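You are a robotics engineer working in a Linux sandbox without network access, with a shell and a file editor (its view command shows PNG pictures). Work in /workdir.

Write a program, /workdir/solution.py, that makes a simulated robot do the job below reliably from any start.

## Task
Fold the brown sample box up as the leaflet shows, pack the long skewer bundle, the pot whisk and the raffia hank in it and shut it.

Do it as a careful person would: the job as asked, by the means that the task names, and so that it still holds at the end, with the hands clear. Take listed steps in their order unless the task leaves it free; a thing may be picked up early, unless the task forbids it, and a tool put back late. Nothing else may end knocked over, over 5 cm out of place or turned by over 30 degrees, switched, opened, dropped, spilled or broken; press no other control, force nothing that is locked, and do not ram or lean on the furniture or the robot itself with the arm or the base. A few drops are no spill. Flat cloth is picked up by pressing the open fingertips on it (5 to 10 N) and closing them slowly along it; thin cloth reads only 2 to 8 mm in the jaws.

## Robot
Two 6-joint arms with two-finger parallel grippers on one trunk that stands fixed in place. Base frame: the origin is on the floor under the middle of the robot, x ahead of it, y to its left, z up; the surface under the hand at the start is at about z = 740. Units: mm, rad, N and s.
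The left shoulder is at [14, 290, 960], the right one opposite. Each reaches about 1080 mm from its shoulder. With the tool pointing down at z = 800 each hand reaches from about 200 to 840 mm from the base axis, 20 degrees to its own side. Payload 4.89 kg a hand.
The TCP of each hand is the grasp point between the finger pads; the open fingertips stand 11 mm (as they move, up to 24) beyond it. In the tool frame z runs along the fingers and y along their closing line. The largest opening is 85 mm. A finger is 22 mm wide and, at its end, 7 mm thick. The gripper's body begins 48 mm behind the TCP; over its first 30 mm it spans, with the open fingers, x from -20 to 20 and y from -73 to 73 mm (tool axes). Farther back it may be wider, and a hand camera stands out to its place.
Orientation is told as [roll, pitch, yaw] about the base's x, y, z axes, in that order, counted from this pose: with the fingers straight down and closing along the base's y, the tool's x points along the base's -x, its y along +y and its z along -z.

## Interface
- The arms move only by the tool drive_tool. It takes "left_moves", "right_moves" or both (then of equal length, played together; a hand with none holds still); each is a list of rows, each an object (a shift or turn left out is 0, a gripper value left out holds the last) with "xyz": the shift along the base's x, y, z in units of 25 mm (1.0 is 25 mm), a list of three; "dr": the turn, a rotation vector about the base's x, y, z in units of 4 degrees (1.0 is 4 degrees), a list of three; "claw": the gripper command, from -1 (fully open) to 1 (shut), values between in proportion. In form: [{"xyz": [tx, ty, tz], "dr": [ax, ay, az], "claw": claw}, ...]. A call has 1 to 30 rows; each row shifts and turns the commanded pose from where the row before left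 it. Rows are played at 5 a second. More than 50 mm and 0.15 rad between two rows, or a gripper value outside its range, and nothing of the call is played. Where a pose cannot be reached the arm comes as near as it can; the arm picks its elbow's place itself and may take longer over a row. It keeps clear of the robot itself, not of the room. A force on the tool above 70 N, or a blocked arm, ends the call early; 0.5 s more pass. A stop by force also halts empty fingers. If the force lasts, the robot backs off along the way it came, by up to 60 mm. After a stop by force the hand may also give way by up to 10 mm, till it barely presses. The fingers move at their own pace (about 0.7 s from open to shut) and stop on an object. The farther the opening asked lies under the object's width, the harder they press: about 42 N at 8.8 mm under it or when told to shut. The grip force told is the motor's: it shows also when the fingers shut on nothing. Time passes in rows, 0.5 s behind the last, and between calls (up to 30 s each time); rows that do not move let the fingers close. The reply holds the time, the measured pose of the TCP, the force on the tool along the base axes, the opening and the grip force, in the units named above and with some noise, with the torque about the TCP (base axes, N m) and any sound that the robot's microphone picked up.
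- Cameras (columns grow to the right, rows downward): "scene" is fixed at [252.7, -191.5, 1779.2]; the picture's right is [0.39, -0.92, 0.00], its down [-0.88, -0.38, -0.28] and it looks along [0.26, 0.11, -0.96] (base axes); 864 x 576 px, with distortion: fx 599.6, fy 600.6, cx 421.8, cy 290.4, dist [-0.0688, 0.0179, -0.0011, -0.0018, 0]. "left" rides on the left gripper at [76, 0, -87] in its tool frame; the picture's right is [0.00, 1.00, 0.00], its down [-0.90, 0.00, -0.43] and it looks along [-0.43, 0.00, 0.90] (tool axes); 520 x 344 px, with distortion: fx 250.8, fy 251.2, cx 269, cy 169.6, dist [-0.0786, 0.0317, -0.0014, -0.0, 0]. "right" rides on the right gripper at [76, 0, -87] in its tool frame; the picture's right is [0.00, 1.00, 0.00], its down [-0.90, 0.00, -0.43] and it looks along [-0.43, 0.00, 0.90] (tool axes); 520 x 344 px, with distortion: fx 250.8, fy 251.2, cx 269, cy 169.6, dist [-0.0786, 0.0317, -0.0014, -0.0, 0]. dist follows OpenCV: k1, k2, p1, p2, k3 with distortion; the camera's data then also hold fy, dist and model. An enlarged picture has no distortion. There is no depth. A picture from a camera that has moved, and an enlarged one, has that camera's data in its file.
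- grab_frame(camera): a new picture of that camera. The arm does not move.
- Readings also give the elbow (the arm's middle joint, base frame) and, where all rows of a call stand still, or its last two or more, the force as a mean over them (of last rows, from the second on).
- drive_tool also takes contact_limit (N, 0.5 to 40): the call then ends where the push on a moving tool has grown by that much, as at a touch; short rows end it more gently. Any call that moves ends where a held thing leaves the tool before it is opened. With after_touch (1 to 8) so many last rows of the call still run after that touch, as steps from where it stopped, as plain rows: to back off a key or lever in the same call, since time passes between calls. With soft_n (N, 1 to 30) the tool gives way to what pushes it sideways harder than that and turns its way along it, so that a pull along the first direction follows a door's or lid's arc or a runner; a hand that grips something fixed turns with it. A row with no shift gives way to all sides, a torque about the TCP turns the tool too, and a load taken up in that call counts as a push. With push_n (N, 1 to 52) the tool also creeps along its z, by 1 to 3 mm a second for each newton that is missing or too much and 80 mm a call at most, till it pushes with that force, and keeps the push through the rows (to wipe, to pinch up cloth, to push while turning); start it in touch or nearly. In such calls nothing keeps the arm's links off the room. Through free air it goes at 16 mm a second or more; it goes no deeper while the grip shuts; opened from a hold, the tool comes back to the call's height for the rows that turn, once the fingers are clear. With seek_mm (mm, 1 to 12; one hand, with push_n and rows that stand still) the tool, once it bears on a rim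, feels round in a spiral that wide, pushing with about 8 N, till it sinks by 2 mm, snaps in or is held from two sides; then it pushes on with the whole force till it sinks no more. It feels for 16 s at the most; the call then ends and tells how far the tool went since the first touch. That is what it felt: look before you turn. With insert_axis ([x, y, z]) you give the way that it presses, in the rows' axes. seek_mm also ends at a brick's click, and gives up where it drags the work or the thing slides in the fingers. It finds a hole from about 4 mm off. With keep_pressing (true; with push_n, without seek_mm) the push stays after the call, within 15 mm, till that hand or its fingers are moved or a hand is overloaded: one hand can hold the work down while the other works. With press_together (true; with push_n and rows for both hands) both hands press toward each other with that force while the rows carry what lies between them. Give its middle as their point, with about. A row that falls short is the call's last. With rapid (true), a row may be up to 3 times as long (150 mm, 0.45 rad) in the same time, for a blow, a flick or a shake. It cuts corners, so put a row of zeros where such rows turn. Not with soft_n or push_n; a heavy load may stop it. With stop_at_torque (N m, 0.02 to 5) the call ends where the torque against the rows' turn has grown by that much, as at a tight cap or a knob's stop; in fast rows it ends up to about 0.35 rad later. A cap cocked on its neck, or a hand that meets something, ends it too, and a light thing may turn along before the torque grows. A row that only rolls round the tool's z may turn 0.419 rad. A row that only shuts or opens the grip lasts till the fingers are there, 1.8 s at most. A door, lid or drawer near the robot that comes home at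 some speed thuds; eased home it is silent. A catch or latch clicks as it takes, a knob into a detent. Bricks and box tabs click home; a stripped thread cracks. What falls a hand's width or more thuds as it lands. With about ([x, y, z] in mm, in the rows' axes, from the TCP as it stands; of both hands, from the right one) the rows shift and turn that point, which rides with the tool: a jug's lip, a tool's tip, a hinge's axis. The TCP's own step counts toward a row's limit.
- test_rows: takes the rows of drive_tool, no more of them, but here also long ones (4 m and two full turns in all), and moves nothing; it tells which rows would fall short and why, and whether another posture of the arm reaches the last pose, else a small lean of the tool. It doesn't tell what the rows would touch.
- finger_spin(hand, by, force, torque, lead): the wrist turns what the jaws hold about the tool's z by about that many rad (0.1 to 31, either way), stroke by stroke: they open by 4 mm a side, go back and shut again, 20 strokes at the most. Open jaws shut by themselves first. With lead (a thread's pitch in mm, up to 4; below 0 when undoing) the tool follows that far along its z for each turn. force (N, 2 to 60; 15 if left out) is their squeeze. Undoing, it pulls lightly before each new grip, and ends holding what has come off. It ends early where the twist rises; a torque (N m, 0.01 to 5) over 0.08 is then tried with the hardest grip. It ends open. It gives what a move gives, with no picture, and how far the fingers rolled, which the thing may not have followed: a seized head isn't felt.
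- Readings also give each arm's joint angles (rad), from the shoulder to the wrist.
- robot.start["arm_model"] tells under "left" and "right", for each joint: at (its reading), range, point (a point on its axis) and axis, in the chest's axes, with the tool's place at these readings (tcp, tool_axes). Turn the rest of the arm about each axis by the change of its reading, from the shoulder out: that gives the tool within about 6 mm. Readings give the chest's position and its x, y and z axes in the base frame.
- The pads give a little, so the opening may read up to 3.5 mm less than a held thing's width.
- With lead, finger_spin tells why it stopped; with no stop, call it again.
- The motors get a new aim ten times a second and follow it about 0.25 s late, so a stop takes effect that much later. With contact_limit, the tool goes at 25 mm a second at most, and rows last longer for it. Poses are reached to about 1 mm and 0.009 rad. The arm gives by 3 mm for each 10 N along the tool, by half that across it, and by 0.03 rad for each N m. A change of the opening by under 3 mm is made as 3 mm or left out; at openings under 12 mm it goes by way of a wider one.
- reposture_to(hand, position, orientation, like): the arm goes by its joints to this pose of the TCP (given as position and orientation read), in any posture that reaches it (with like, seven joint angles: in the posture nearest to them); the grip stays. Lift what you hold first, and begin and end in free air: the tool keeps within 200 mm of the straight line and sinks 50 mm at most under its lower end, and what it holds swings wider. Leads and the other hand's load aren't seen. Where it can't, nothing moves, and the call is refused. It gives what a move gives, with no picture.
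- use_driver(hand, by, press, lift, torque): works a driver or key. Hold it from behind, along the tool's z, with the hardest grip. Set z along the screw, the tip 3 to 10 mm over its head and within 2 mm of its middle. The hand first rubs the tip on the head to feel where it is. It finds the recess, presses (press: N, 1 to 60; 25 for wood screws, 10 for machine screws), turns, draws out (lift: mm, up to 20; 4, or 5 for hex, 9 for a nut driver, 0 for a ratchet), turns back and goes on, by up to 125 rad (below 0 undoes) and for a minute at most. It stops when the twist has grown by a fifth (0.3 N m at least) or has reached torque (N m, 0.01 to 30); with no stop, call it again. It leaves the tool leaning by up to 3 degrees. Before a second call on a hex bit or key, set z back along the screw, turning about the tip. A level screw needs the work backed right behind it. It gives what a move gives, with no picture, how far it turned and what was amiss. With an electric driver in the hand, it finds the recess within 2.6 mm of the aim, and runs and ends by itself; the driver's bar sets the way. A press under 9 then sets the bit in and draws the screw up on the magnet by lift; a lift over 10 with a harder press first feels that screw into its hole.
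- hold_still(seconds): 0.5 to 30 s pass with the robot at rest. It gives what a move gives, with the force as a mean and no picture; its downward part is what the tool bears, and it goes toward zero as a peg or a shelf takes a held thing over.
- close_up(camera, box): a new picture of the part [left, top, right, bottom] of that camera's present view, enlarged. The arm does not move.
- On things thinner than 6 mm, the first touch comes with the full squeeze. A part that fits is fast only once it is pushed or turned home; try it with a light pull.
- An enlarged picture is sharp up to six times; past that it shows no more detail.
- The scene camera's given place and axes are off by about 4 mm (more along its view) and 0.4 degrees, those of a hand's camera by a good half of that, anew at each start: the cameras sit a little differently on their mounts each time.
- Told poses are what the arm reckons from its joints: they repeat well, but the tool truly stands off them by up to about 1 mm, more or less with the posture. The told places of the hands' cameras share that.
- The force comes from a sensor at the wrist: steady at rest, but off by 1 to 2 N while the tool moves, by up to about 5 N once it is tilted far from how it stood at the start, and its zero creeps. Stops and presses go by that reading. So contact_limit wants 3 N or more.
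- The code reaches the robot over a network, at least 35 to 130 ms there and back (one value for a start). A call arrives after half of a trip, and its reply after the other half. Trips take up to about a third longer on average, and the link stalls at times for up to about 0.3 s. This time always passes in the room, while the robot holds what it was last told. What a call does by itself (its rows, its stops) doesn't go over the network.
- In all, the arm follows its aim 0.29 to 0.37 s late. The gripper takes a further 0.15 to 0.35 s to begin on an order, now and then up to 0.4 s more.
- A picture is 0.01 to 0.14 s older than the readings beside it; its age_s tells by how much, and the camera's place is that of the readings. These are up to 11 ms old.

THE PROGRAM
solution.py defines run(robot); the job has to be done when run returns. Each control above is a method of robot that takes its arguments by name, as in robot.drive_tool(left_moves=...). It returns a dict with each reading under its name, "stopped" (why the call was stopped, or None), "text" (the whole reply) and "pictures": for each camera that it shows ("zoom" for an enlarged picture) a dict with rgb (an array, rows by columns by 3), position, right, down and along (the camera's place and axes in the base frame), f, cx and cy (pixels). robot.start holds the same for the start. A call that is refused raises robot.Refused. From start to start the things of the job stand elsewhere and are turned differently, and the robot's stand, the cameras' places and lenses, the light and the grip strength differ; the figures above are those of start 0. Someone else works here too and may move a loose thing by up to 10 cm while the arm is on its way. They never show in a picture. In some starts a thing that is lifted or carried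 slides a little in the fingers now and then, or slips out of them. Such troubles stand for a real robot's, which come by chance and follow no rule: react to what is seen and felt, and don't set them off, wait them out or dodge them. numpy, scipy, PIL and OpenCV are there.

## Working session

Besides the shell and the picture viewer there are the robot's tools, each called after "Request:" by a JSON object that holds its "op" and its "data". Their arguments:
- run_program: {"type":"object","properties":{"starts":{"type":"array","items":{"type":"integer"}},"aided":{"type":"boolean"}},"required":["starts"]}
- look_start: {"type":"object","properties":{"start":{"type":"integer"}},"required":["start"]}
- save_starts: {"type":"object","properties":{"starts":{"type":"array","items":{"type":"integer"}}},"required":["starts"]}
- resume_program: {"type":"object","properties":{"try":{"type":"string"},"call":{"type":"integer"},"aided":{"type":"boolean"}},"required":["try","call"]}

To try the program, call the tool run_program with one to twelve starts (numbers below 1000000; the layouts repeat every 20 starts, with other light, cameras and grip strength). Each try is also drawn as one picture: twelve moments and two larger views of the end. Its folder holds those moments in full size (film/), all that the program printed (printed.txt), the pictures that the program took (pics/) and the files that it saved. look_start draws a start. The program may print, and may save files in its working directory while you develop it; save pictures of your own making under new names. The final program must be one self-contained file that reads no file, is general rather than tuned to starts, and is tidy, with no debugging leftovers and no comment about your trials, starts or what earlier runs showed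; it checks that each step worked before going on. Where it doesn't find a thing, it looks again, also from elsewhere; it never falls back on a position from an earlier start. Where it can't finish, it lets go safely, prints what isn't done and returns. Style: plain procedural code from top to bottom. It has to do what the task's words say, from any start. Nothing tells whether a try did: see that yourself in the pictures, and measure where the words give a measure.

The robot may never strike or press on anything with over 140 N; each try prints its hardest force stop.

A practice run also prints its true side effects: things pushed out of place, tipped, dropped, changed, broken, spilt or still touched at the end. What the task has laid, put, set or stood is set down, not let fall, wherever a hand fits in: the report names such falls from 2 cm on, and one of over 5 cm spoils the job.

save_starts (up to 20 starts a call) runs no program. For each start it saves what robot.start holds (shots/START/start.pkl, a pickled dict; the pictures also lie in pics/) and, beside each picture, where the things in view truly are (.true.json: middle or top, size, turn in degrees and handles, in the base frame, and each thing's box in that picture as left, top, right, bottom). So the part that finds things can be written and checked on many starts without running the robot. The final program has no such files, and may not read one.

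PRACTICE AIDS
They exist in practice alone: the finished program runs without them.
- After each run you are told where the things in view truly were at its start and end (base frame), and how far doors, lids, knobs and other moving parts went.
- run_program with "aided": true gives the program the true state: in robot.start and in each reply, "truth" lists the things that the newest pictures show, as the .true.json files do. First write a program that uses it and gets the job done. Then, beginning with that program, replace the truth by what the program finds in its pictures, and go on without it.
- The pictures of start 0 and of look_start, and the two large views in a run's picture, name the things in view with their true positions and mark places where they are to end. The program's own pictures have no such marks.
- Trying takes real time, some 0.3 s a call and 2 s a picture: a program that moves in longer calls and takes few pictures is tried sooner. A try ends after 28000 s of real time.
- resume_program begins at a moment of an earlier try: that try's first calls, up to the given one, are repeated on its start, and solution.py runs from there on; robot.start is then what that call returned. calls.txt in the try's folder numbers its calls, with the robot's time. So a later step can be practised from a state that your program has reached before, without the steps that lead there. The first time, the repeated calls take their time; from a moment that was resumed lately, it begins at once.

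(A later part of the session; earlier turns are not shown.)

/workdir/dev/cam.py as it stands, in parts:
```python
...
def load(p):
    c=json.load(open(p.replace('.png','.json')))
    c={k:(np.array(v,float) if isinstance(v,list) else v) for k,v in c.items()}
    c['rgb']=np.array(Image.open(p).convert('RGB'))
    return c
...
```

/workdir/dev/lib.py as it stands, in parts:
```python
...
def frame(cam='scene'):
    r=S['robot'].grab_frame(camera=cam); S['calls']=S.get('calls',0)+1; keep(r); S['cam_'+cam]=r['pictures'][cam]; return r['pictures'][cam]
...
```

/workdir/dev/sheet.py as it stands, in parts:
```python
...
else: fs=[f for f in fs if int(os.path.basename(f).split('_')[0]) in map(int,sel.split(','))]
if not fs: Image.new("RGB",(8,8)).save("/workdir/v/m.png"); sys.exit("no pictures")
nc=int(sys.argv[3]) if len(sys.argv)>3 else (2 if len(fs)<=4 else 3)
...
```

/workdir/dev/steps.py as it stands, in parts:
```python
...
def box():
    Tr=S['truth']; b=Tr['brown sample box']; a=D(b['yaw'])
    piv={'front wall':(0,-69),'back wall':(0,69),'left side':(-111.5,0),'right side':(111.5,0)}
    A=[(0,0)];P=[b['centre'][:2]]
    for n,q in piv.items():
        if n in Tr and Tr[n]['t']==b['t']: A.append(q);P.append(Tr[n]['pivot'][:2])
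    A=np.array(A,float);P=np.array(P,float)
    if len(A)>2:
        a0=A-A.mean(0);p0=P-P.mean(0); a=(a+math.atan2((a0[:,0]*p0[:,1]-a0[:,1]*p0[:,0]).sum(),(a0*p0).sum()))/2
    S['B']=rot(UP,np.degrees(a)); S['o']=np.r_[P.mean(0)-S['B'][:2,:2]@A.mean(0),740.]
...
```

View /workdir/v/m.png

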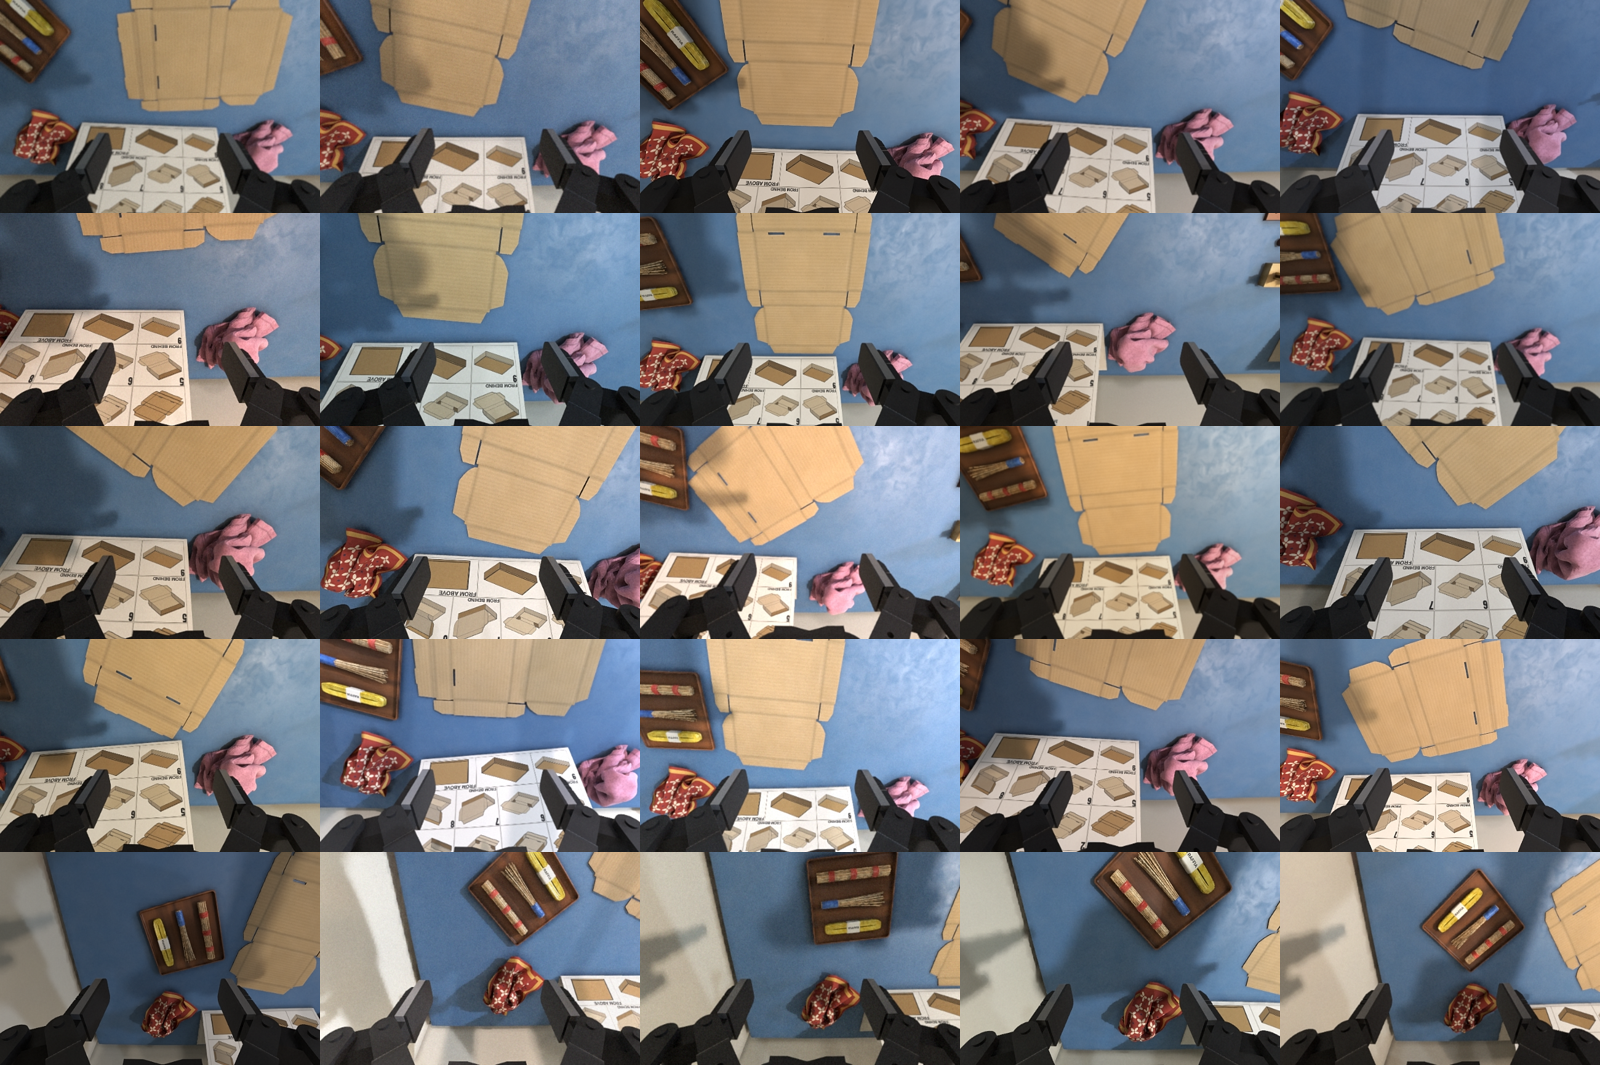

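```bash
cd /workdir && ls runs/036_start20 && for n in 028 029 035 036 037 041; do echo "== $n"; cat runs/${n}_start20/solution.py 2>/dev/null | tail -n +2; done; for n in 029 036 037 041; do echo "== $n"; cut -c1-170 runs/${n}_start20/printed.txt; done
```

```text
calls.txt
film
film.png
printed.txt
solution.py
== 028
def run(robot):
    init(robot); frame(); box()
    for su in (1,-1):
        if su<0: box(); press('right',-su*45,-8,orient((0,-1),(0,-28)))
        P=toe((su*111.5,0),(-su,0),(0,1)); lift_flat('left',P,38.3); fold_on('left',P,38.3,162,12,dwell=10)
        mv('left',aside('left',120)); unpress('right')
    mv('right',aside('right',120))
    box(); press('left',0,54,orient((0,1),(0,28)))
    for su in (-1,1):
        box(); fold_ear('right',su,-1,(0,-1))
    if abs(S['truth']['right front ear']['now']-94)>8: return
    box(); roll_front('right')
    mv('right',aside('right')); say('end'); zoom()
== 029
def run(robot):
    init(robot); box(); roll_front('right')
    mv('right',aside('right')); say('end'); zoom()
== 035
def run(robot):
    init(robot); box(); h='right'
    tuck_front(h)
    mv(h,[tip(W(-61,-65.5,11),orient((-1,0)),10)]*3,step=3); say('loose',[h])
    unpress('left'); say('unpressed'); box()
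    R=orient((-1,1),(5,10)); g=lowest(R,0,W(70,-65,55))
    mv('left',[lowest(S['left'][1],0,W(30,54,70)),lowest(R,0,W(80,20,70)),lowest(R,0,W(80,-65,70)),g]); say('over',['left'])
    for z in (42,38,35,32,29,26):
        mv('left',lowest(R,0,W(70,-65,z)),step=3); say(f'z{z}',['left'])
    mv('left',g)
    shift(h,(0,0,0),30,step=3); say('open',[h]); shift(h,(0,0,50),step=10); say('free',[h])
    mv('right',aside('right')); say('end'); zoom()
== 036
def run(robot):
    init(robot); box(); h='right'; u=-61
    def B(v,z,lean,w,wc): 
        p,R,_=tip(W(u,v,z),orient((-1,0),(0,lean)),w,(0,w/2,0)); return (p,R,wc)
    for a in ((-44,6,0,28,28),(-46,5,8,27,27),(-52,5,12,22,0),(-57,5,12,18,0),(-61,6,12,16,0),(-62,7,6,12,0),(-62,7,0,10,0),(-61,6,0,10,0)):
        mv(h,[B(*a)]*4,step=3); say(f'{a}',[h]); print(S['r']['right_finger_force'],S['r']['right_torque'])
    wait(5); say('waited',[h])
    shift(h,(0,0,0),30,step=3); say('open',[h]); shift(h,(0,0,50),step=10); say('free',[h])
== 037
def run(robot):
    init(robot); box(); h='right'
    R=orient((-1,0))
    mv(h,[tip(W(-61,-65,60),R,0),tip(W(-20,-64,52),R,0)]); say('over',[h])
    for z in (42,38,35,32,29,26,23):
        mv(h,tip(W(-20,-64,z),R,0),step=3); say(f'z{z}',[h])
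    mv(h,tip(W(-20,-64,60),R,0),step=10); say('free',[h])
    unpress('left'); go(left=aside('left'),right=aside('right')); say('end'); zoom()
== 041
def run(robot):
    init(robot); frame(); box(); h='left'
    shoehorn('right')
    T_=lambda b,r,lean,push=0: touch(*lid_point(b,0,r),b,lean,push)
    mv(h,[T_(33,150,45),T_(33,113,45),T_(45,110,45),T_(60,95,45),T_(76,78,40),T_(90,62,35,1)],step=10); say('upright')
    shut_lid(h)
    unpress('right'); mv('right',aside('right')); say('horn off')
    mv(h,touch(*lid_point(90,92,62),182,18,4),step=6); say('pressed'); wait(3)
    shift(h,(0,0,60),step=10); say('free'); mv(h,aside(h)); say('aside'); wait(20); say('later'); zoom(W(0,0,40),130)
== 029
[2] push: R(-0.0,-111.6,1.6) F(-0.9,-21.0,4.7) w74 e(0,-7,0) |539,145,2 LS=86 RS=85 LFE=90 RFE=91 LBE=-40 RBE=-39
[3] lifted: R(0.5,-89.3,39.2) F(-0.9,-10.1,7.2) w72 |539,146,2 LS=86 RS=85 LFE=90 RFE=91 LBE=-40 RBE=-39 WT=48 IW=15
[4] rest: R(-0.2,-121.6,9.0) F(-0.5,0.3,0.3) w71 |539,146,2 LS=86 RS=85 LFE=90 RFE=91 LBE=-40 RBE=-39 FW=1 WT=21
[6] under: R(-0.4,-105.2,53.5) F(-0.8,-1.4,0.1) w71 |539,146,2 tilt2 LS=86 RS=85 LFE=90 RFE=91 LBE=-40 RBE=-39 FW=7 WT=28 IW=3 BW=2
[7] upright: R(-0.5,-42.1,70.0) F(-1.1,-3.0,1.3) w30 |539,146,2 LS=86 RS=86 LFE=90 RFE=91 LBE=-40 RBE=-39 FW=81 WT=34 IW=6 BW=1
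[8] over40: R(0.2,-33.2,67.1) F(-0.8,-1.8,4.0) w30 |539,146,2 LS=86 RS=86 LFE=90 RFE=91 LBE=-40 RBE=-39 FW=89 WT=35 IW=6 BW=1
[9] over65: R(0.5,-25.0,58.0) F(1.0,-2.8,6.6) w30 |539,146,2 LS=86 RS=86 LFE=90 RFE=92 LBE=-40 RBE=-39 FW=91 WT=49 IW=10 BW=1
[10] over90: R(0.4,-20.5,45.3) F(1.0,-0.8,7.0) w30 |539,146,2 LS=88 RS=87 LFE=90 RFE=93 LBE=-40 RBE=-39 FW=91 WT=74 IW=11 BW=1
[11] over105: R(0.1,-20.7,37.9) F(1.3,-0.2,7.3) w30 e(-0,1,3) |539,146,2 LS=89 RS=89 LFE=90 RFE=93 LBE=-40 RBE=-39 FW=91 WT=89 IW=11 BW=1
[12] over120: R(0.2,-23.3,31.7) F(-1.0,-1.7,11.6) w30 e(-0,2,5) |539,146,2 LS=90 RS=90 LFE=90 RFE=93 LBE=-40 RBE=-39 FW=91 WT=98 IW=13 BW=1
[14] set: R(-0.3,-78.3,95.6) F(-0.3,-0.2,0.5) w30 |539,146,2 LS=88 RS=87 LFE=89 RFE=89 LBE=-40 RBE=-39 FW=52 WT=55 IW=1 BW=1
[15] before: R(-1.2,-82.6,44.4) F(-1.2,-0.2,2.0) w64 |539,146,2 LS=88 RS=87 LFE=89 RFE=89 LBE=-40 RBE=-39 FW=52 WT=55 IW=1 BW=1
[16] FW up: R(-0.9,-46.2,47.4) F(-1.9,-4.6,1.8) w65 |539,146,2 LS=88 RS=87 LFE=89 RFE=89 LBE=-40 RBE=-39 FW=82 WT=55 IW=1 BW=1
[17] z27 w42: R(-1.0,-54.2,38.4) F(-1.0,-4.6,1.3) w47 |540,146,2 LS=88 RS=87 LFE=90 RFE=91 LBE=-40 RBE=-39 FW=75 WT=77 IW=4 BW=1
[18] z24 w36: R(-0.9,-55.3,31.0) F(-0.8,-6.6,4.3) w44 |540,146,2 LS=88 RS=87 LFE=90 RFE=91 LBE=-40 RBE=-39 FW=72 WT=93 IW=8 BW=1
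[19] z18 w28: R(-1.1,-55.4,26.9) F(-3.3,-0.8,16.2) w44 e(-1,1,7) |540,146,2 LS=90 RS=90 LFE=91 RFE=92 LBE=-40 RBE=-39 FW=74 WT=94 IW=14 BW=1
[20] z14 w18: R(-0.8,-57.4,14.4) F(0.3,9.7,1.2) w30 e(-1,4,0) |540,146,2 LS=90 RS=90 LFE=89 RFE=89 LBE=-40 RBE=-39 FW=84 WT=22 IW=116 BW=1
  STOP: stopped in row 3 (right hand): the held thing left the tool; the commanded pose is now the measured one
[22] z14 w13: R(-0.3,-63.4,13.4) F(-1.1,3.1,-1.7) w13 |539,145,1 tilt1 LS=90 RS=90 LFE=90 RFE=90 LBE=-40 RBE=-39 FW=90 WT=60 IW=112 BW=2
[23] z14 w8: R(-0.1,-65.4,13.2) F(-0.1,4.8,0.3) w9 |539,145,1 LS=90 RS=90 LFE=90 RFE=90 LBE=-40 RBE=-39 FW=90 WT=65 IW=115 BW=1
[24] z14 w0: R(-0.6,-66.0,13.0) F(1.9,14.8,0.1) w9 e(-1,4,-1) |539,144,1 LS=90 RS=90 LFE=90 RFE=90 LBE=-40 RBE=-39 FW=90 WT=66 IW=114 BW=1
[26] free: R(0.5,-66.8,60.2) F(-0.0,-0.4,-0.1) w24 |539,144,1 LS=88 RS=87 LFE=89 RFE=88 LBE=-40 RBE=-39 FW=52 WT=46 IW=65
[27] end: L(2.3,54.6,6.7) F(-1.3,-1.8,34.6) w0 R(-38.5,-271.7,150.0) F(0.7,0.6,0.1) w24 |539,144,1 LS=88 RS=87 LFE=89 RFE=88 LBE=-40 RBE=-39 FW=52 WT=46 IW=65
== 036
[1] (-44, 6, 0, 28, 28): R(-61.1,-57.2,6.5) F(0.8,0.7,3.5) w28 |540,146,2 LS=90 RS=90 LFE=90 RFE=90 LBE=-40 RBE=-39 FW=89 WT=98 IW=53 BW=1
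3.6 [0.07, -0.05, -0.01]
[2] (-46, 5, 8, 27, 27): R(-61.3,-59.7,6.3) F(1.1,-3.0,2.7) w29 |540,146,2 LS=90 RS=90 LFE=90 RFE=90 LBE=-40 RBE=-39 FW=90 WT=96 IW=59 BW=1
8.9 [0.34, 0.11, 0.01]
[3] (-52, 5, 12, 22, 0): R(-62.0,-66.7,9.3) F(-5.1,-18.8,10.5) w15 e(-1,-4,2) |539,146,1 tilt1 LS=90 RS=90 LFE=90 RFE=90 LBE=-40 RBE=-39 FW=91 WT=70 IW=110 BW=1
42.3 [0.9, -0.04, -0.27]
[4] (-57, 5, 12, 18, 0): R(-61.9,-66.7,9.2) F(-3.0,-9.7,8.7) w14 |539,147,1 tilt1 LS=90 RS=90 LFE=90 RFE=90 LBE=-40 RBE=-39 FW=91 WT=70 IW=110 BW=1
41.6 [0.99, -0.08, -0.31]
[5] (-61, 6, 12, 16, 0): R(-61.9,-66.6,10.1) F(-0.4,-0.9,7.1) w14 |539,147,1 tilt1 LS=90 RS=90 LFE=90 RFE=90 LBE=-40 RBE=-39 FW=91 WT=70 IW=110 BW=1
41.6 [1.11, 0.84, -0.17]
[6] (-62, 7, 6, 12, 0): R(-62.0,-65.1,9.7) F(-0.6,3.0,5.0) w10 |539,146,1 tilt1 LS=90 RS=90 LFE=90 RFE=90 LBE=-40 RBE=-39 FW=91 WT=70 IW=111 BW=2
40.3 [0.99, 0.38, -0.08]
[7] (-62, 7, 0, 10, 0): R(-61.6,-65.2,6.2) F(0.5,3.2,0.0) w9 |539,146,1 LS=90 RS=89 LFE=90 RFE=90 LBE=-40 RBE=-39 FW=90 WT=69 IW=111 BW=1
37.2 [0.06, 0.19, -0.14]
[8] (-61, 6, 0, 10, 0): R(-61.5,-65.3,6.1) F(-3.3,0.3,1.9) w9 |540,146,1 LS=90 RS=89 LFE=90 RFE=90 LBE=-40 RBE=-39 FW=90 WT=69 IW=111 BW=1
37.6 [0.0, -0.48, -0.09]
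[9] waited: R(-61.3,-65.5,6.0) F(-2.2,-0.5,2.8) w9 |540,146,1 LS=90 RS=89 LFE=90 RFE=90 LBE=-40 RBE=-39 FW=90 WT=70 IW=110 BW=1
[10] open: R(-61.7,-65.6,6.9) F(-0.0,-0.3,0.7) w30 |540,146,1 LS=90 RS=89 LFE=90 RFE=90 LBE=-40 RBE=-39 FW=90 WT=74 IW=104 BW=1
[11] free: R(-61.8,-65.6,56.2) F(-0.1,0.3,-0.4) w30 |540,146,1 LS=90 RS=89 LFE=90 RFE=90 LBE=-40 RBE=-39 FW=89 WT=75 IW=103 BW=1
== 037
[1] over: R(-19.8,-64.4,51.5) F(-0.5,-0.4,0.8) w0 |540,146,1 LS=90 RS=89 LFE=90 LBE=-40 RBE=-39 FW=89 WT=76 IW=103 BW=1
[2] z42: R(-19.6,-63.7,42.1) F(0.2,0.1,0.9) w0 |540,146,1 LS=90 RS=89 LFE=90 LBE=-40 RBE=-39 FW=89 WT=76 IW=103 BW=1
[3] z38: R(-19.4,-63.6,41.1) F(-2.4,-0.4,7.4) w0 e(0,0,3) |540,146,1 LS=90 RS=89 LFE=90 LBE=-40 RBE=-39 FW=89 WT=81 IW=98 BW=1 // heard: click, click
[4] z35: R(-19.5,-63.4,40.9) F(-1.8,-1.3,14.2) w0 e(0,1,6) |540,146,1 LS=90 RS=89 LFE=90 LBE=-40 RBE=-39 FW=90 WT=81 IW=98 BW=1
[5] z32: R(-19.6,-62.6,40.5) F(-4.1,-0.7,19.1) w0 e(0,1,8) |540,146,1 LS=90 RS=89 LFE=90 LBE=-40 RBE=-39 FW=91 WT=83 IW=96 BW=1
[6] z29: R(-19.4,-62.4,40.0) F(-6.0,-0.9,24.6) w0 e(0,2,11) |540,146,1 LS=90 RS=89 LFE=90 LBE=-40 RBE=-39 FW=91 WT=88 IW=91 BW=1
[7] z26: R(-19.3,-62.2,39.6) F(-7.7,-2.3,30.1) w0 e(0,2,14) |540,146,1 LS=90 RS=89 LFE=90 LBE=-40 RBE=-39 FW=91 WT=92 IW=87 BW=1
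[8] z23: R(-19.3,-62.1,39.5) F(-8.9,-3.7,36.4) w0 e(0,2,16) |540,146,1 LS=90 RS=89 LFE=90 LBE=-40 RBE=-39 FW=91 WT=93 IW=86 BW=1
[9] free: R(-19.6,-63.9,59.6) F(0.2,-0.4,0.0) w0 |540,146,1 LS=90 RS=90 LFE=90 LBE=-40 RBE=-39 FW=89 WT=93 IW=86 BW=1
[11] end: L(-24.9,272.2,149.9) F(0.6,-0.6,-1.3) w0 R(-35.7,-271.4,149.1) F(-0.1,0.8,0.1) w0 |538,145,1 LFE=90 LBE=-40 RBE=-39 FW=89 WT=93 IW=86
== 041
[4] horn: R(0.2,-68.8,39.7) F(-5.0,-1.0,18.1) w0 |543,145,2 LS=90 RS=90 RBE=91 FW=89 WT=93 IW=86 BW=40 LID=1 LW=90 RW=91 FL=69
[5] upright: L(-0.1,78.9,96.6) F(0.1,2.2,-1.1) w0 R(0.2,-68.4,39.8) F(-5.7,-2.0,20.7) w0 |543,145,2 RS=90 LBE=91 RBE=91 FW=90 WT=93 IW=86 BW=87 LID=6 LW=90 RW=91 FL=69
[6] lid15: L(-0.1,63.6,95.9) F(-0.2,3.4,-0.4) w0 R(0.3,-68.5,39.7) F(-5.1,-1.9,20.2) w0 |543,145,2 RS=90 LBE=91 RBE=91 FW=90 WT=93 IW=86 BW=91 LID=13 LW=90 RW=91 FL=69
[7] lid30: L(-0.0,48.9,90.2) F(0.2,4.0,0.1) w0 R(0.4,-68.4,39.8) F(-5.3,-2.2,21.1) w0 |543,145,2 RS=90 LBE=93 RBE=93 FW=90 WT=93 IW=86 BW=91 LID=28 LW=90 RW=91 FL=69
[8] lid45: L(-0.1,35.7,81.7) F(1.2,3.4,-0.4) w0 R(0.5,-68.5,39.8) F(-4.7,-2.0,20.7) w0 |543,145,2 RS=90 LBE=94 RBE=94 FW=90 WT=93 IW=86 BW=91 LID=43 LW=90 RW=91 FL=69
[9] lid55: L(-0.3,28.8,73.5) F(2.2,2.1,0.7) w0 R(0.5,-68.5,39.8) F(-4.8,-2.2,20.5) w0 |543,145,2 LS=90 LBE=94 RBE=94 FW=90 WT=93 IW=86 BW=91 LID=52 LW=90 RW=91 FL=69
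[10] lid65: L(-0.3,25.2,67.6) F(-3.6,8.8,9.0) w0 e(-0,2,4) R(0.5,-68.9,39.6) F(-4.3,-4.8,19.5) w0 |543,145,2 LS=90 LBE=94 RBE=94 FW=89 WT=93 IW=86 BW=91 LID=59 LW=90 RW=9
[11] lid72: L(0.1,14.4,65.4) F(1.1,7.2,4.6) w0 e(-0,4,6) R(1.5,-71.2,39.9) F(-3.0,-7.9,19.8) w0 |544,141,2 LS=90 LBE=114 RBE=114 FW=91 WT=93 IW=86 BW=92 LID=63 LW=90 RW=9
[12] lid78: L(-0.1,3.0,58.5) F(-0.3,7.4,5.5) w0 R(1.5,-71.1,39.9) F(-3.0,-8.1,20.8) w0 |544,141,2 LS=90 LBE=112 RBE=112 FW=91 WT=93 IW=86 BW=92 LID=72 LW=90 RW=91 FL=105
[13] lid84: L(0.2,0.1,53.6) F(-1.7,6.9,6.3) w0 e(-0,2,4) R(1.5,-71.1,39.9) F(-3.0,-7.9,20.6) w0 |544,141,2 LS=90 LBE=111 RBE=111 FW=91 WT=93 IW=86 BW=92 LID=77 LW=90 RW=9
[14] lid88: L(0.0,-0.4,51.1) F(-0.8,8.3,11.0) w0 e(-0,2,6) R(1.5,-71.2,39.8) F(-2.8,-7.9,20.8) w0 |544,141,2 LS=90 LBE=110 RBE=110 FW=91 WT=93 IW=86 BW=92 LID=80 LW=90 RW
[15] lid92: L(-0.1,0.2,49.9) F(-2.9,8.4,18.2) w0 e(-0,3,9) R(1.5,-71.6,39.7) F(-2.6,-9.3,20.6) w0 |545,141,2 LS=90 LBE=95 RBE=95 FW=90 WT=93 IW=86 BW=91 LID=82 LW=90 RW=9
[17] horn off: L(-0.4,-2.3,42.4) F(-0.0,1.7,-0.8) w0 R(-39.6,-270.4,150.1) F(-2.2,0.7,0.3) w0 |544,139,2 LS=90 LBE=91 RBE=91 FW=89 WT=93 IW=86 BW=90 LID=91 LW=90 RW=91 FL
[18] pressed: L(-0.3,-2.3,40.3) F(-0.4,1.1,1.4) w0 R(-39.5,-270.0,149.9) F(-1.7,0.6,-0.2) w0 |544,139,2 LS=90 LBE=91 RBE=91 FW=89 WT=93 IW=86 BW=90 LID=93 LW=90 RW=91 FL=
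[20] free: L(-0.6,-2.2,99.0) F(0.3,0.4,-1.6) w0 R(-39.4,-270.1,149.8) F(-2.3,0.6,0.0) w0 |544,139,2 LS=90 LBE=89 RBE=89 FW=89 WT=93 IW=86 BW=87 LID=93 LW=90 RW=91 FL=86
[21] aside: L(-22.3,273.6,151.1) F(0.5,0.5,-1.3) w0 R(-39.4,-270.0,149.9) F(-1.9,0.2,0.3) w0 |544,139,2 LS=90 LBE=89 RBE=89 FW=89 WT=93 IW=86 BW=87 LID=93 LW=90 FL=86
[22] later: L(-22.1,273.2,150.9) F(0.5,0.5,-1.2) w0 R(-39.4,-270.1,149.9) F(-2.2,0.5,0.2) w0 |544,139,2 LS=90 LBE=89 RBE=89 FW=89 WT=93 IW=86 BW=87 LID=93 LW=90 FL=86
```

```bash
mkdir -p /workdir/src && cd /workdir && cat > src/a_core.py <<'EOF'
"""Fold the brown sample box, pack the three goods in it and shut it.

Lengths are in mm and angles in degrees. The box's own axes start on the table under the
middle of its base: u runs along its length, v toward the lid and z up.
A hand's pose is (place of the TCP, tool axes, opening).
"""
import math

import cv2
import numpy as np
from scipy.optimize import least_squares
from scipy.spatial.transform import Rotation

UP = np.array([0., 0., 1.])
TOOL_DOWN = np.diag([-1., 1., -1.])
SIDE = {'left': 1, 'right': -1}
CARD = 3.0

# The flat blank. Each panel has its parent, a point on its crease, the way away from that
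# crease, and its outline.
BASE = [(-111.5, -69), (111.5, -69), (111.5, 69), (-111.5, 69)]
PANELS = {
    'front wall': ('base', (0, -69), (0, -1), [(-113, -69), (113, -69), (113, -107.2), (-113, -107.2)]),
    'wall top': ('front wall', (0, -107.2), (0, -1), [(-109, -107.2), (109, -107.2), (109, -113.7), (-109, -113.7)]),
    'inner wall': ('wall top', (0, -113.7), (0, -1), [(-109, -113.7), (109, -113.7), (106, -150.5), (-106, -150.5)]),
    'back wall': ('base', (0, 69), (0, 1), [(-113, 69), (113, 69), (113, 107.1), (-113, 107.1)]),
    'lid': ('back wall', (0, 107.1), (0, 1), [(-107, 107.1), (107, 107.1), (107, 235), (-107, 235)]),
    'flap': ('lid', (0, 235), (0, 1), [(-102, 235), (102, 235), (91, 265), (-91, 265)]),
}
END = {1: 'far', -1: 'near'}
for sign, end in END.items():
    for name, parent, crease, away, outline in (
            ('side', 'base', (111.5, 0), (1, 0), [(111.5, -66), (149.8, -66), (149.8, 66), (111.5, 66)]),
            ('front ear', end + ' side', (0, -65.8), (0, -1),
             [(114.3, -65.8), (147.8, -65.8), (147.8, -114.5), (114.3, -114.5)]),
            ('back ear', end + ' side', (0, 65.8), (0, 1),
             [(114.3, 65.8), (147.8, 65.8), (147.8, 91), (137.8, 111), (114.3, 111)]),
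            ('wing', 'lid', (107, 0), (1, 0),
             [(107, 113), (113, 114), (120, 119.5), (127, 128.5), (137, 146), (137, 217), (107, 229)])):
        mirror = np.array([sign, 1])
        PANELS[f'{end} {name}'] = (parent, crease * mirror, away * mirror, outline * mirror)
PIECES = [('base', BASE)] + [(name, panel[3]) for name, panel in PANELS.items()] + [
    ('inner wall', [(44 * sign, -150.5), (79 * sign, -150.5), (78 * sign, -153.3), (45 * sign, -153.3)])
    for sign in END]
SLABS = [(name, np.array([(u, v, z) for z in (0, CARD) for u, v in outline], float)) for name, outline in PIECES]

state = {}  # the robot, its last reply, the hands' commanded poses and what has been measured
box = {}    # the box's x, y and yaw, and how far each panel is folded


class Trouble(Exception):
    """A step could not be done."""


# ---------------------------------------------------------------- geometry

def unit(vector):
    return np.asarray(vector, float) / np.linalg.norm(vector)


def sin(angle):
    return math.sin(math.radians(angle))


def cos(angle):
    return math.cos(math.radians(angle))


def wrap(angle):
    return (angle + 180) % 360 - 180


def heading(vector):
    return math.degrees(math.atan2(vector[1], vector[0]))


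def rot(axis, angle):
    return cv2.Rodrigues(unit(axis) * math.radians(angle))[0]


def along(u, v, z=0., pose=box):
    """A direction in the box's axes, in the base frame."""
    return rot(UP, pose['yaw']) @ np.array([u, v, z], float)


def at(u, v, z, pose=box):
    """A point in the box's axes, in the base frame."""
    return np.array([pose['x'], pose['y'], state['table']]) + along(u, v, z, pose)


def panel_frames(pose):
    """The turn and shift that take each panel from the flat blank to where it is now."""
    frames = {'base': (rot(UP, pose['yaw']), at(0, 0, 0, pose))}
    for name, (parent, crease, away, _) in PANELS.items():
        turn, shift = frames[parent]
        fold = rot((away[1], -away[0], 0), pose[name])
        crease = np.array([*crease, CARD / 2])
        frames[name] = (turn @ fold, shift + turn @ (crease - fold @ crease))
    return frames


def upright(camera_heading):
    """Tool axes with the fingers down and the camera on that side of them."""
    return rot(UP, camera_heading - 180) @ TOOL_DOWN


def orient(camera, lean=(0, 0), pose=box):
    """Tool axes from the camera's side and the lean of the tool's top, both in the box's axes."""
    axes = upright(heading(along(*camera, pose=pose)))
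    lean = along(*lean, pose=pose)
    return rot(np.cross(UP, lean), np.linalg.norm(lean)) @ axes if lean.any() else axes


def finger_reach(opening):
    """How far the fingertips stand beyond the TCP."""
    return math.sqrt(57.5 ** 2 - (opening / 2 - 5.5) ** 2) - 33


def tip(point, axes, opening=0., x=0., y=0.):
    """The pose that puts the fingertips' middle, or the spot x, y from it in tool axes, at the point."""
    return point - axes @ np.array([x, y, finger_reach(opening)]), axes, opening


# ---------------------------------------------------------------- moving

def reading(hand, name):
    return np.array(state['reply'][f'{hand}_{name}'])


def measured(hand):
    axes = Rotation.from_euler('xyz', reading(hand, 'orientation')).as_matrix() @ TOOL_DOWN
    return reading(hand, 'position'), axes, state[hand][2]


def fingertips(hand):
    place, axes, opening = measured(hand)
    return place + axes[:, 2] * finger_reach(opening)


def pace(paths, step, turn):
    """Cut the hands' paths, which have equally many poses, into rows that each hand plays in time."""
    now = {hand: state[hand] for hand in paths}
    rows = []
    for goals in zip(*paths.values()):
        legs = {hand: (goal[0] - now[hand][0], Rotation.from_matrix(goal[1] @ now[hand][1].T).as_rotvec(),
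                       goal[2] - now[hand][2]) for hand, goal in zip(paths, goals)}
        count = max(1, *(math.ceil(max(np.linalg.norm(shift) / step, np.linalg.norm(spin) / math.radians(turn)) - 1e-6)
                         for shift, spin, _ in legs.values()))
        for _ in range(count):
            row = {}
            for hand, (shift, spin, widen) in legs.items():
                place, axes, opening = now[hand]
                now[hand] = (place + shift / count, cv2.Rodrigues(spin / count)[0] @ axes, opening + widen / count)
                row[hand] = ({'xyz': (shift / count / 25).tolist(), 'dr': (np.degrees(spin) / count / 4).tolist(),
                              'claw': float(np.clip(1 - now[hand][2] / 42.5, -1, 1))}, now[hand])
            rows.append(row)
    return rows


def drive(paths, step=40., turn=8., **options):
    """Play a list of poses for each hand named. Returns whether a touch ended it early."""
    rows = pace(paths, step, turn)
    state['heard'] = ''
    for first in range(0, len(rows), 30):
        batch = rows[first:first + 30]
        moves = {hand + '_moves': [row[hand][0] for row in batch] for hand in paths}
        reply = state['reply'] = state['robot'].drive_tool(**moves, **options)
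        state['heard'] += ''.join(line for line in reply['text'].splitlines() if line.startswith('heard'))
        state.update({hand: batch[-1][hand][1] for hand in paths})
        if not reply['stopped']:
            continue
        state.update({hand: measured(hand) for hand in SIDE})
        if 'left the tool' in reply['stopped']:
            done = first + int(reply['stopped'].split('row ')[1].split()[0]) - 1
            rest = {hand: [row[hand][1] for row in rows[done:]] for hand in paths}
            return drive(rest, step * 1.01, turn * 1.01, **options)
        if 'contact_limit' in options:
            return True
        raise Trouble(reply['stopped'])
    return False


def move(hand, *poses, **options):
    return drive({hand: poses}, **options)


def shifted(hand, shift, opening=None):
    place, axes, now = state[hand]
    return place + shift, axes, now if opening is None else opening


def wrist_heading(hand, axes):
    """The side that the camera is on, counted through the middle of the wrist's range."""
    middle = 185 - 30 * SIDE[hand]
    tilt = np.cross(axes[:, 2], -UP)
    if tilt.any():
        axes = rot(tilt, math.degrees(math.atan2(np.linalg.norm(tilt), -axes[2, 2]))) @ axes
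    return middle + wrap(heading(axes[:, 0]) - middle)


def way_over(hand, goal, height):
    """The poses that take a hand up, across with its fingertips at least that high, and down to the goal."""
    place, axes, opening = state[hand]
    level = state['table'] + height + finger_reach(0)
    start = place + UP * max(0, level - place[2])
    finish = goal[0] + UP * max(0, level - goal[0][2])
    first, last = wrist_heading(hand, axes), wrist_heading(hand, goal[1])
    half = upright((first + last) / 2) if abs(first - last) > 120 else \
        cv2.Rodrigues(cv2.Rodrigues(goal[1] @ axes.T)[0] / 2)[0] @ axes
    return [(start, axes, opening), ((start + finish) / 2, half, goal[2]), (finish, *goal[1:]), goal, goal]


def arrived(hand, goal):
    place, axes, _ = measured(hand)
    return np.linalg.norm(place - goal[0]) < 2.5 and np.linalg.norm(axes - goal[1]) < 0.04


def travel(goals, height=90):
    """Take each hand named over the work to a goal in free air."""
    for _ in range(2):
        drive({hand: way_over(hand, goal, height) for hand, goal in goals.items()})
        if all(arrived(hand, goal) for hand, goal in goals.items()):
            return
        state.update({hand: measured(hand) for hand in goals})
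    raise Trouble('a hand cannot get to where it is needed')


def own_side(hand):
    """The camera's side, in the box's axes, that keeps it away from the other hand."""
    return 0, SIDE[hand]


def park(*hands, height=90):
    travel({hand: tip(at(-30, 40 + 330 * SIDE[hand], 220), orient(own_side(hand))) for hand in hands}, height)
EOF
cat > src/b_see.py <<'EOF'


# ---------------------------------------------------------------- seeing the box

def snap(camera):
    """A picture without distortion, with its warmth: card is above 0 and the blue table below."""
    picture = state['robot'].grab_frame(camera=camera)['pictures'][camera]
    lens = np.array([[picture['f'], 0, picture['cx']], [0, picture.get('fy', picture['f']), picture['cy']], [0, 0, 1]])
    rgb = cv2.undistort(picture['rgb'].astype(np.float32), lens, np.array(picture.get('dist', np.zeros(5))))
    red, _, blue = cv2.split(cv2.GaussianBlur(rgb, (0, 0), 0.7))
    warmth = (red - blue) / (red + blue + 20)
    return {'camera': camera, 'rgb': rgb, 'lens': lens, 'position': np.array(picture['position']),
            'axes': np.column_stack([picture['right'], picture['down'], picture['along']]),
            'warmth': warmth, 'excess': red - blue, 'card': (warmth > 0.11) * 1. - (warmth < -0.07)}


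def project(view, points, mount=None):
    """Where points appear in a view. The mount is how the camera sits off its told place: shift and turn."""
    mount = state['mount'][view['camera']] if mount is None else mount
    seen = ((points - view['position']) @ view['axes'] - mount[:3]) @ cv2.Rodrigues(np.radians(mount[3:]))[0]
    seen = seen @ view['lens'].T
    return seen[..., :2] / np.maximum(seen[..., 2:], 1)


def sample(image, pixels):
    pixels = pixels.astype(np.float32)
    return cv2.remap(image.astype(np.float32), pixels[..., 0], pixels[..., 1], cv2.INTER_LINEAR)


def from_above(view, image, xs, ys, height=0.):
    """An image of a view laid on a level grid, with rows along x and columns along y."""
    x, y = np.meshgrid(xs, ys, indexing='ij')
    return sample(image, project(view, np.dstack([x, y, np.full(x.shape, state['table'] + height)])))


def placed_slabs(pose):
    frames = panel_frames(pose)
    return [slab @ frames[name][0].T + frames[name][1] for name, slab in SLABS]


def paint(shapes, size):
    """A mask of the convex hulls of the shapes."""
    mask = np.zeros(size, np.uint8)
    for shape in shapes:
        cv2.fillConvexPoly(mask, cv2.convexHull(np.rint(np.clip(shape, -5000, 5000) * 16).astype(np.int32)), 1, shift=4)
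    return mask


def agreement(views, pose):
    """How much card, less how much table, the views show where the box would be in that pose."""
    slabs = placed_slabs(pose)
    return sum(view['card'][paint([project(view, slab) for slab in slabs], view['card'].shape) > 0].sum()
               for view in views)


def outline_points(view, pose):
    """Points on the box's outline in a view: their panels, places on the flat blank, pixels and outward normals."""
    shapes = [project(view, slab) for slab in placed_slabs(pose)]
    found = []
    for (name, slab), shape in zip(SLABS, shapes):
        hull = cv2.convexHull(shape.astype(np.float32), returnPoints=False).ravel()
        for a, b in zip(hull, np.roll(hull, -1)):
            edge = shape[b] - shape[a]
            count = min(int(np.linalg.norm(edge) / 4), 80)
            found += [(name, slab[a] + (slab[b] - slab[a]) * (i + 0.5) / count, unit((edge[1], -edge[0])))
                      for i in range(count)]
    names, points, normals = (np.array(column) for column in zip(*found))
    pixels = project(view, carry_points(names, points, pose))
    free = 1 - paint(shapes, view['card'].shape)
    keep = sample(free, pixels[:, None] + normals[:, None] * np.array([2., 3.5, 5])[:, None]).min(1) > 0.9
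    return names[keep], points[keep], pixels[keep], normals[keep]


def carry_points(names, points, pose):
    placed = np.empty_like(points)
    for name, (turn, shift) in panel_frames(pose).items():
        placed[names == name] = points[names == name] @ turn.T + shift
    return placed


def find_edges(view, pose, span):
    """Match the outline to the nearest change from card to table within span pixels of it."""
    names, points, pixels, normals = outline_points(view, pose)
    if not len(names):
        return names, points, pixels, normals
    steps = np.arange(-span - 3, span + 3.1, 0.5)
    lines = pixels[:, None] + normals[:, None] * steps[:, None]
    warmth, excess = sample(view['warmth'], lines), sample(view['excess'], lines)
    inner, outer = warmth[:, :-12], warmth[:, 12:]
    drop = (excess[:, 4:-8] - excess[:, 8:-4]) * ((inner > 0.08) & (outer < -0.04))
    best = (drop * (1 - np.abs(steps[6:-6]) / (2 * span))).argmax(1)
    rows = np.arange(len(best))
    window = excess[rows[:, None], best[:, None] + np.arange(13)]
    share = (window - window[:, -1:]) / np.maximum(window[:, :1] - window[:, -1:], 1)
    offset = steps[best] + 0.5 * (np.clip(share, -0.2, 1.2).sum(1) - 0.5)
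    keep = drop[rows, best] > 8
    return names[keep], points[keep], (pixels + normals * offset[:, None])[keep], normals[keep]


def misses(view, edges, pose, mount=None):
    names, points, pixels, normals = edges
    return ((project(view, carry_points(names, points, pose), mount) - pixels) * normals).sum(1)


def fit(views, pose, spans=(12, 6, 3), panels=(), camera=None):
    """Fit the box's place, those panels' angles and that camera's mount to the outline in the views.

    Returns the pose and the share of its outline in view that matches.
    """
    keys = ['x', 'y', 'yaw', *panels]
    expected = np.array([pose[key] for key in keys] + [0.] * (6 if camera else 0))
    doubt = np.array([100, 100, 30] + [10] * len(panels) + ([3, 3, 3, 0.3, 0.3, 0.3] if camera else []))
    values = expected
    for span in spans:
        matches = [find_edges(view, pose, span) for view in views]

        def residuals(values):
            trial = dict(pose, **dict(zip(keys, values)))
            gaps = np.concatenate([misses(view, edges, trial, values[-6:] if camera else None)
                                   for view, edges in zip(views, matches)])
            scale = span / 5
            return np.concatenate([np.arcsinh(gaps / scale) * scale / np.sqrt(1 + np.abs(gaps) / scale),
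                                   (values - expected) / doubt])

        values = least_squares(residuals, values, x_scale=doubt, ftol=1e-4).x
        pose = dict(pose, **dict(zip(keys, values)))
        if camera:
            state['mount'][camera] = values[-6:]
    matched = sum((np.abs(misses(view, find_edges(view, pose, 3), pose)) < 1.5).sum() for view in views)
    return pose, matched / max(80, sum(len(outline_points(view, pose)[0]) for view in views))


def search(views):
    """Where the box, folded as it is, lies on the table: the best match of its shape seen from above."""
    cell, half = 4, 72
    xs, ys = np.arange(-100, 1100, cell), np.arange(-650, 850, cell)
    card = np.clip(sum(from_above(view, view['card'], xs, ys, CARD) for view in views), -1, 1)
    best = (-np.inf, None)
    for yaw in range(-180, 180, 3):
        slabs = placed_slabs(dict(box, x=0, y=0, yaw=yaw))
        inside = paint([slab[:, 1::-1] / cell + half for slab in slabs], (2 * half + 1, 2 * half + 1))
        ring = cv2.dilate(inside, np.ones((9, 9), np.uint8)) - inside
        shape = (inside / inside.sum() - ring / ring.sum()).astype(np.float32)
        _, score, _, (column, row) = cv2.minMaxLoc(cv2.matchTemplate(card, shape, cv2.TM_CCORR))
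        if score > best[0]:
            best = (score, dict(box, x=xs[row + half], y=ys[column + half], yaw=yaw))
    return best[1]
EOF
cat > dev/offl.py <<'EOF'
import sys, json, pickle, glob, time
from PIL import Image
for f in sorted(glob.glob('/workdir/src/[a-z]_*.py')): exec(compile(open(f).read(), f, 'exec'))
np.set_printoptions(suppress=True, precision=2, linewidth=200)
class Fake:
    def __init__(s, pics): s.p = pics
    def grab_frame(s, camera): return {'pictures': s.p}
def reset():
    state.update(table=740., mount={c: np.zeros(6) for c in ('left', 'right', 'scene')}); box.clear(); box.update({n: 0. for n in PANELS}, x=0., y=0., yaw=0.)
def shot(i):
    s = pickle.load(open(f'/workdir/shots/{i}/start.pkl', 'rb')); state['robot'] = Fake(s['pictures']); reset()
    T = {}
    for c in ('scene', 'left', 'right'):
        for t in json.load(open(f'/workdir/shots/{i}/pics/000_{c}.true.json'))['things']: T[t['name'].replace('brown sample box ', '')] = t
    return {c: snap(c) for c in ('scene', 'left', 'right')}, T
def pic(path):
    c = json.load(open(path.replace('.png', '.json'))); c['rgb'] = np.array(Image.open(path).convert('RGB'))
    cam = path[:-4].split('_')[-1]; state['robot'] = Fake({cam: c}); return snap(cam)
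def overlay(view, pose, k=2, span=3):
    im = cv2.resize(np.clip(view['rgb'], 0, 255).astype(np.uint8), None, fx=k, fy=k, interpolation=cv2.INTER_CUBIC)
    for p in outline_points(view, pose)[2]: cv2.circle(im, tuple(np.rint((p + .5) * k - .5).astype(int).tolist()), 1, (255, 0, 255), -1)
    for p in find_edges(view, pose, span)[2]: cv2.circle(im, tuple(np.rint((p + .5) * k - .5).astype(int).tolist()), 0, (0, 255, 0), -1)
    return im
def sheet(ims, nc, out='/workdir/v/m.png'):
    h = max(i.shape[0] for i in ims); w = max(i.shape[1] for i in ims); M = np.zeros((h * ((len(ims) + nc - 1) // nc), w * nc, 3), np.uint8)
    for k, i in enumerate(ims): M[k // nc * h:k // nc * h + i.shape[0], k % nc * w:k % nc * w + i.shape[1]] = i
    Image.fromarray(M).save(out)
EOF
cat > /tmp/t1.py <<'EOF'
exec(open('/workdir/dev/offl.py').read())
for i in range(20):
    V,T=shot(i); t0=time.time(); p=search(list(V.values())); t1=time.time(); b=T['brown sample box']
    s=f"{i:2d} true {b['centre'][:2]} {b['yaw']:5.0f} coarse {p['x']-b['centre'][0]:3.0f} {p['y']-b['centre'][1]:3.0f} {wrap(p['yaw']-b['yaw']):3.0f} "
    for vs in ([V['scene']],[V['left']],list(V.values())):
        q,sh=fit(vs,p); s+=f"| {q['x']-b['centre'][0]:5.1f} {q['y']-b['centre'][1]:5.1f} {wrap(q['yaw']-b['yaw']):5.1f} {sh:.2f} "
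    print(s,f'{t1-t0:.1f} {time.time()-t1:.1f}')
EOF
python3 /tmp/t1.py
```

```text
 0 true [534.0, 143.0]     2 coarse   2   7   1 |  -1.2  10.4   0.1 0.93 |   3.9  -1.6  -0.1 0.98 |  -1.0  10.3   0.1 0.54  1.7 1.8
 1 true [476.0, -7.0]  -102 coarse   0   9  -3 |  -5.4  15.0  -0.2 0.85 |  -0.5   1.1  -0.2 0.99 |  -0.5   9.6  -2.8 0.34  1.8 2.4
 2 true [427.0, 82.0]   -92 coarse   5   0  -1 |   1.9  -1.3  -0.3 0.73 |   3.1  -1.8  -0.2 1.00 |   2.7  -1.3  -0.3 0.79  1.7 1.8
 3 true [473.0, 103.0]  -116 coarse  -1   3  -1 |  -0.2   4.8   0.3 0.86 |   1.7  -0.5   0.1 1.00 |  -1.9   2.7  -0.2 0.69  1.5 2.1
 4 true [397.0, 58.0]   159 coarse  -1   0   0 |   0.4   3.0   1.2 0.83 |   0.5  -0.2   0.7 0.96 |   0.6   2.5   1.0 0.68  1.4 2.0
 5 true [384.0, 174.0]     4 coarse  -4  -4  -1 |  -4.9  -1.8  -0.5 0.97 |   0.3   0.7  -0.2 0.92 |  -4.9  -1.6  -0.5 0.70  1.4 1.8
 6 true [468.0, 125.0]   -96 coarse   0   1   0 |   1.0   1.7   0.3 0.81 |   0.9   1.7   0.6 1.00 |   0.9   1.8   0.5 0.82  1.4 1.8
 7 true [512.0, 115.0]   -91 coarse  -4   3   1 |  -2.9   2.2   1.0 0.52 |  -1.7   1.9   0.5 1.00 |  -2.6   2.1   0.8 0.74  1.3 1.8
 8 true [482.0, 159.0]    54 coarse  -6  -1   0 |  -8.7  -1.6   0.5 0.65 |  -2.5   0.2   0.1 0.96 |  -5.0  -2.1   0.9 0.51  1.2 1.7
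 9 true [469.0, 63.0]  -160 coarse  -9  -1   1 | -10.4  -6.1  -0.7 0.97 |  -0.9   1.2  -0.2 0.98 |  -1.0   0.2  -0.3 0.64  1.3 2.2
10 true [461.0, 192.0]   -37 coarse   7   2   1 |   5.6   3.6   0.3 0.77 |  -1.2   1.8   0.1 0.98 |   5.4   3.6   0.4 0.49  1.3 1.9
11 true [421.0, 89.0]  -106 coarse   3   1   1 |   4.7   0.9   0.3 0.97 |   1.5  -1.2   0.0 0.96 |   4.3   0.9   0.3 0.68  1.3 2.3
12 true [528.0, 156.0]    31 coarse   0   2  -1 |  -0.4   1.9   0.1 0.83 |  -5.1   3.8   0.1 0.61 |  -0.3   1.7   0.1 0.72  1.4 1.9
13 true [488.0, 108.0]   -85 coarse   0   2   1 |   1.9   8.7   0.6 0.82 |  -3.3   2.1   0.0 0.98 |  -1.8   2.0   0.1 0.51  1.5 1.7
14 true [413.0, 80.0]   -51 coarse   7   6   0 |   6.8   5.9  -0.3 0.78 |  -1.2   2.6  -0.5 0.95 |   6.6   6.0  -0.2 0.51  1.5 1.9
15 true [547.0, 204.0]    63 coarse  -3   6   0 |  -6.4   8.6  -0.1 0.73 |   0.3  -3.1   0.6 0.78 |   1.6   1.8  -0.7 0.41  1.4 2.3
16 true [438.0, 25.0]    -3 coarse   2   1   0 |   1.0   1.6   0.2 0.98 |   1.3  -1.1   0.0 0.98 |   1.1  -0.4   0.0 0.88  1.7 1.9
17 true [468.0, 42.0]   -95 coarse   8  -4  -1 |  14.2  -9.1  -0.3 0.79 |   2.3  -3.0  -0.5 1.00 |   2.3  -3.1  -0.5 0.39  1.5 1.8
18 true [403.0, 112.0]   -18 coarse   1  -6   0 |  -0.6  -5.3  -0.5 0.98 |   4.1  -4.7  -0.1 0.86 |  -0.2  -5.3  -0.5 0.77  1.6 2.0
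19 true [543.0, 142.0]  -166 coarse   1   0   1 |   2.2   1.5   0.7 0.88 |  -0.4  -0.1   0.2 0.99 |   1.5   0.8   0.3 0.86  1.2 1.3
```

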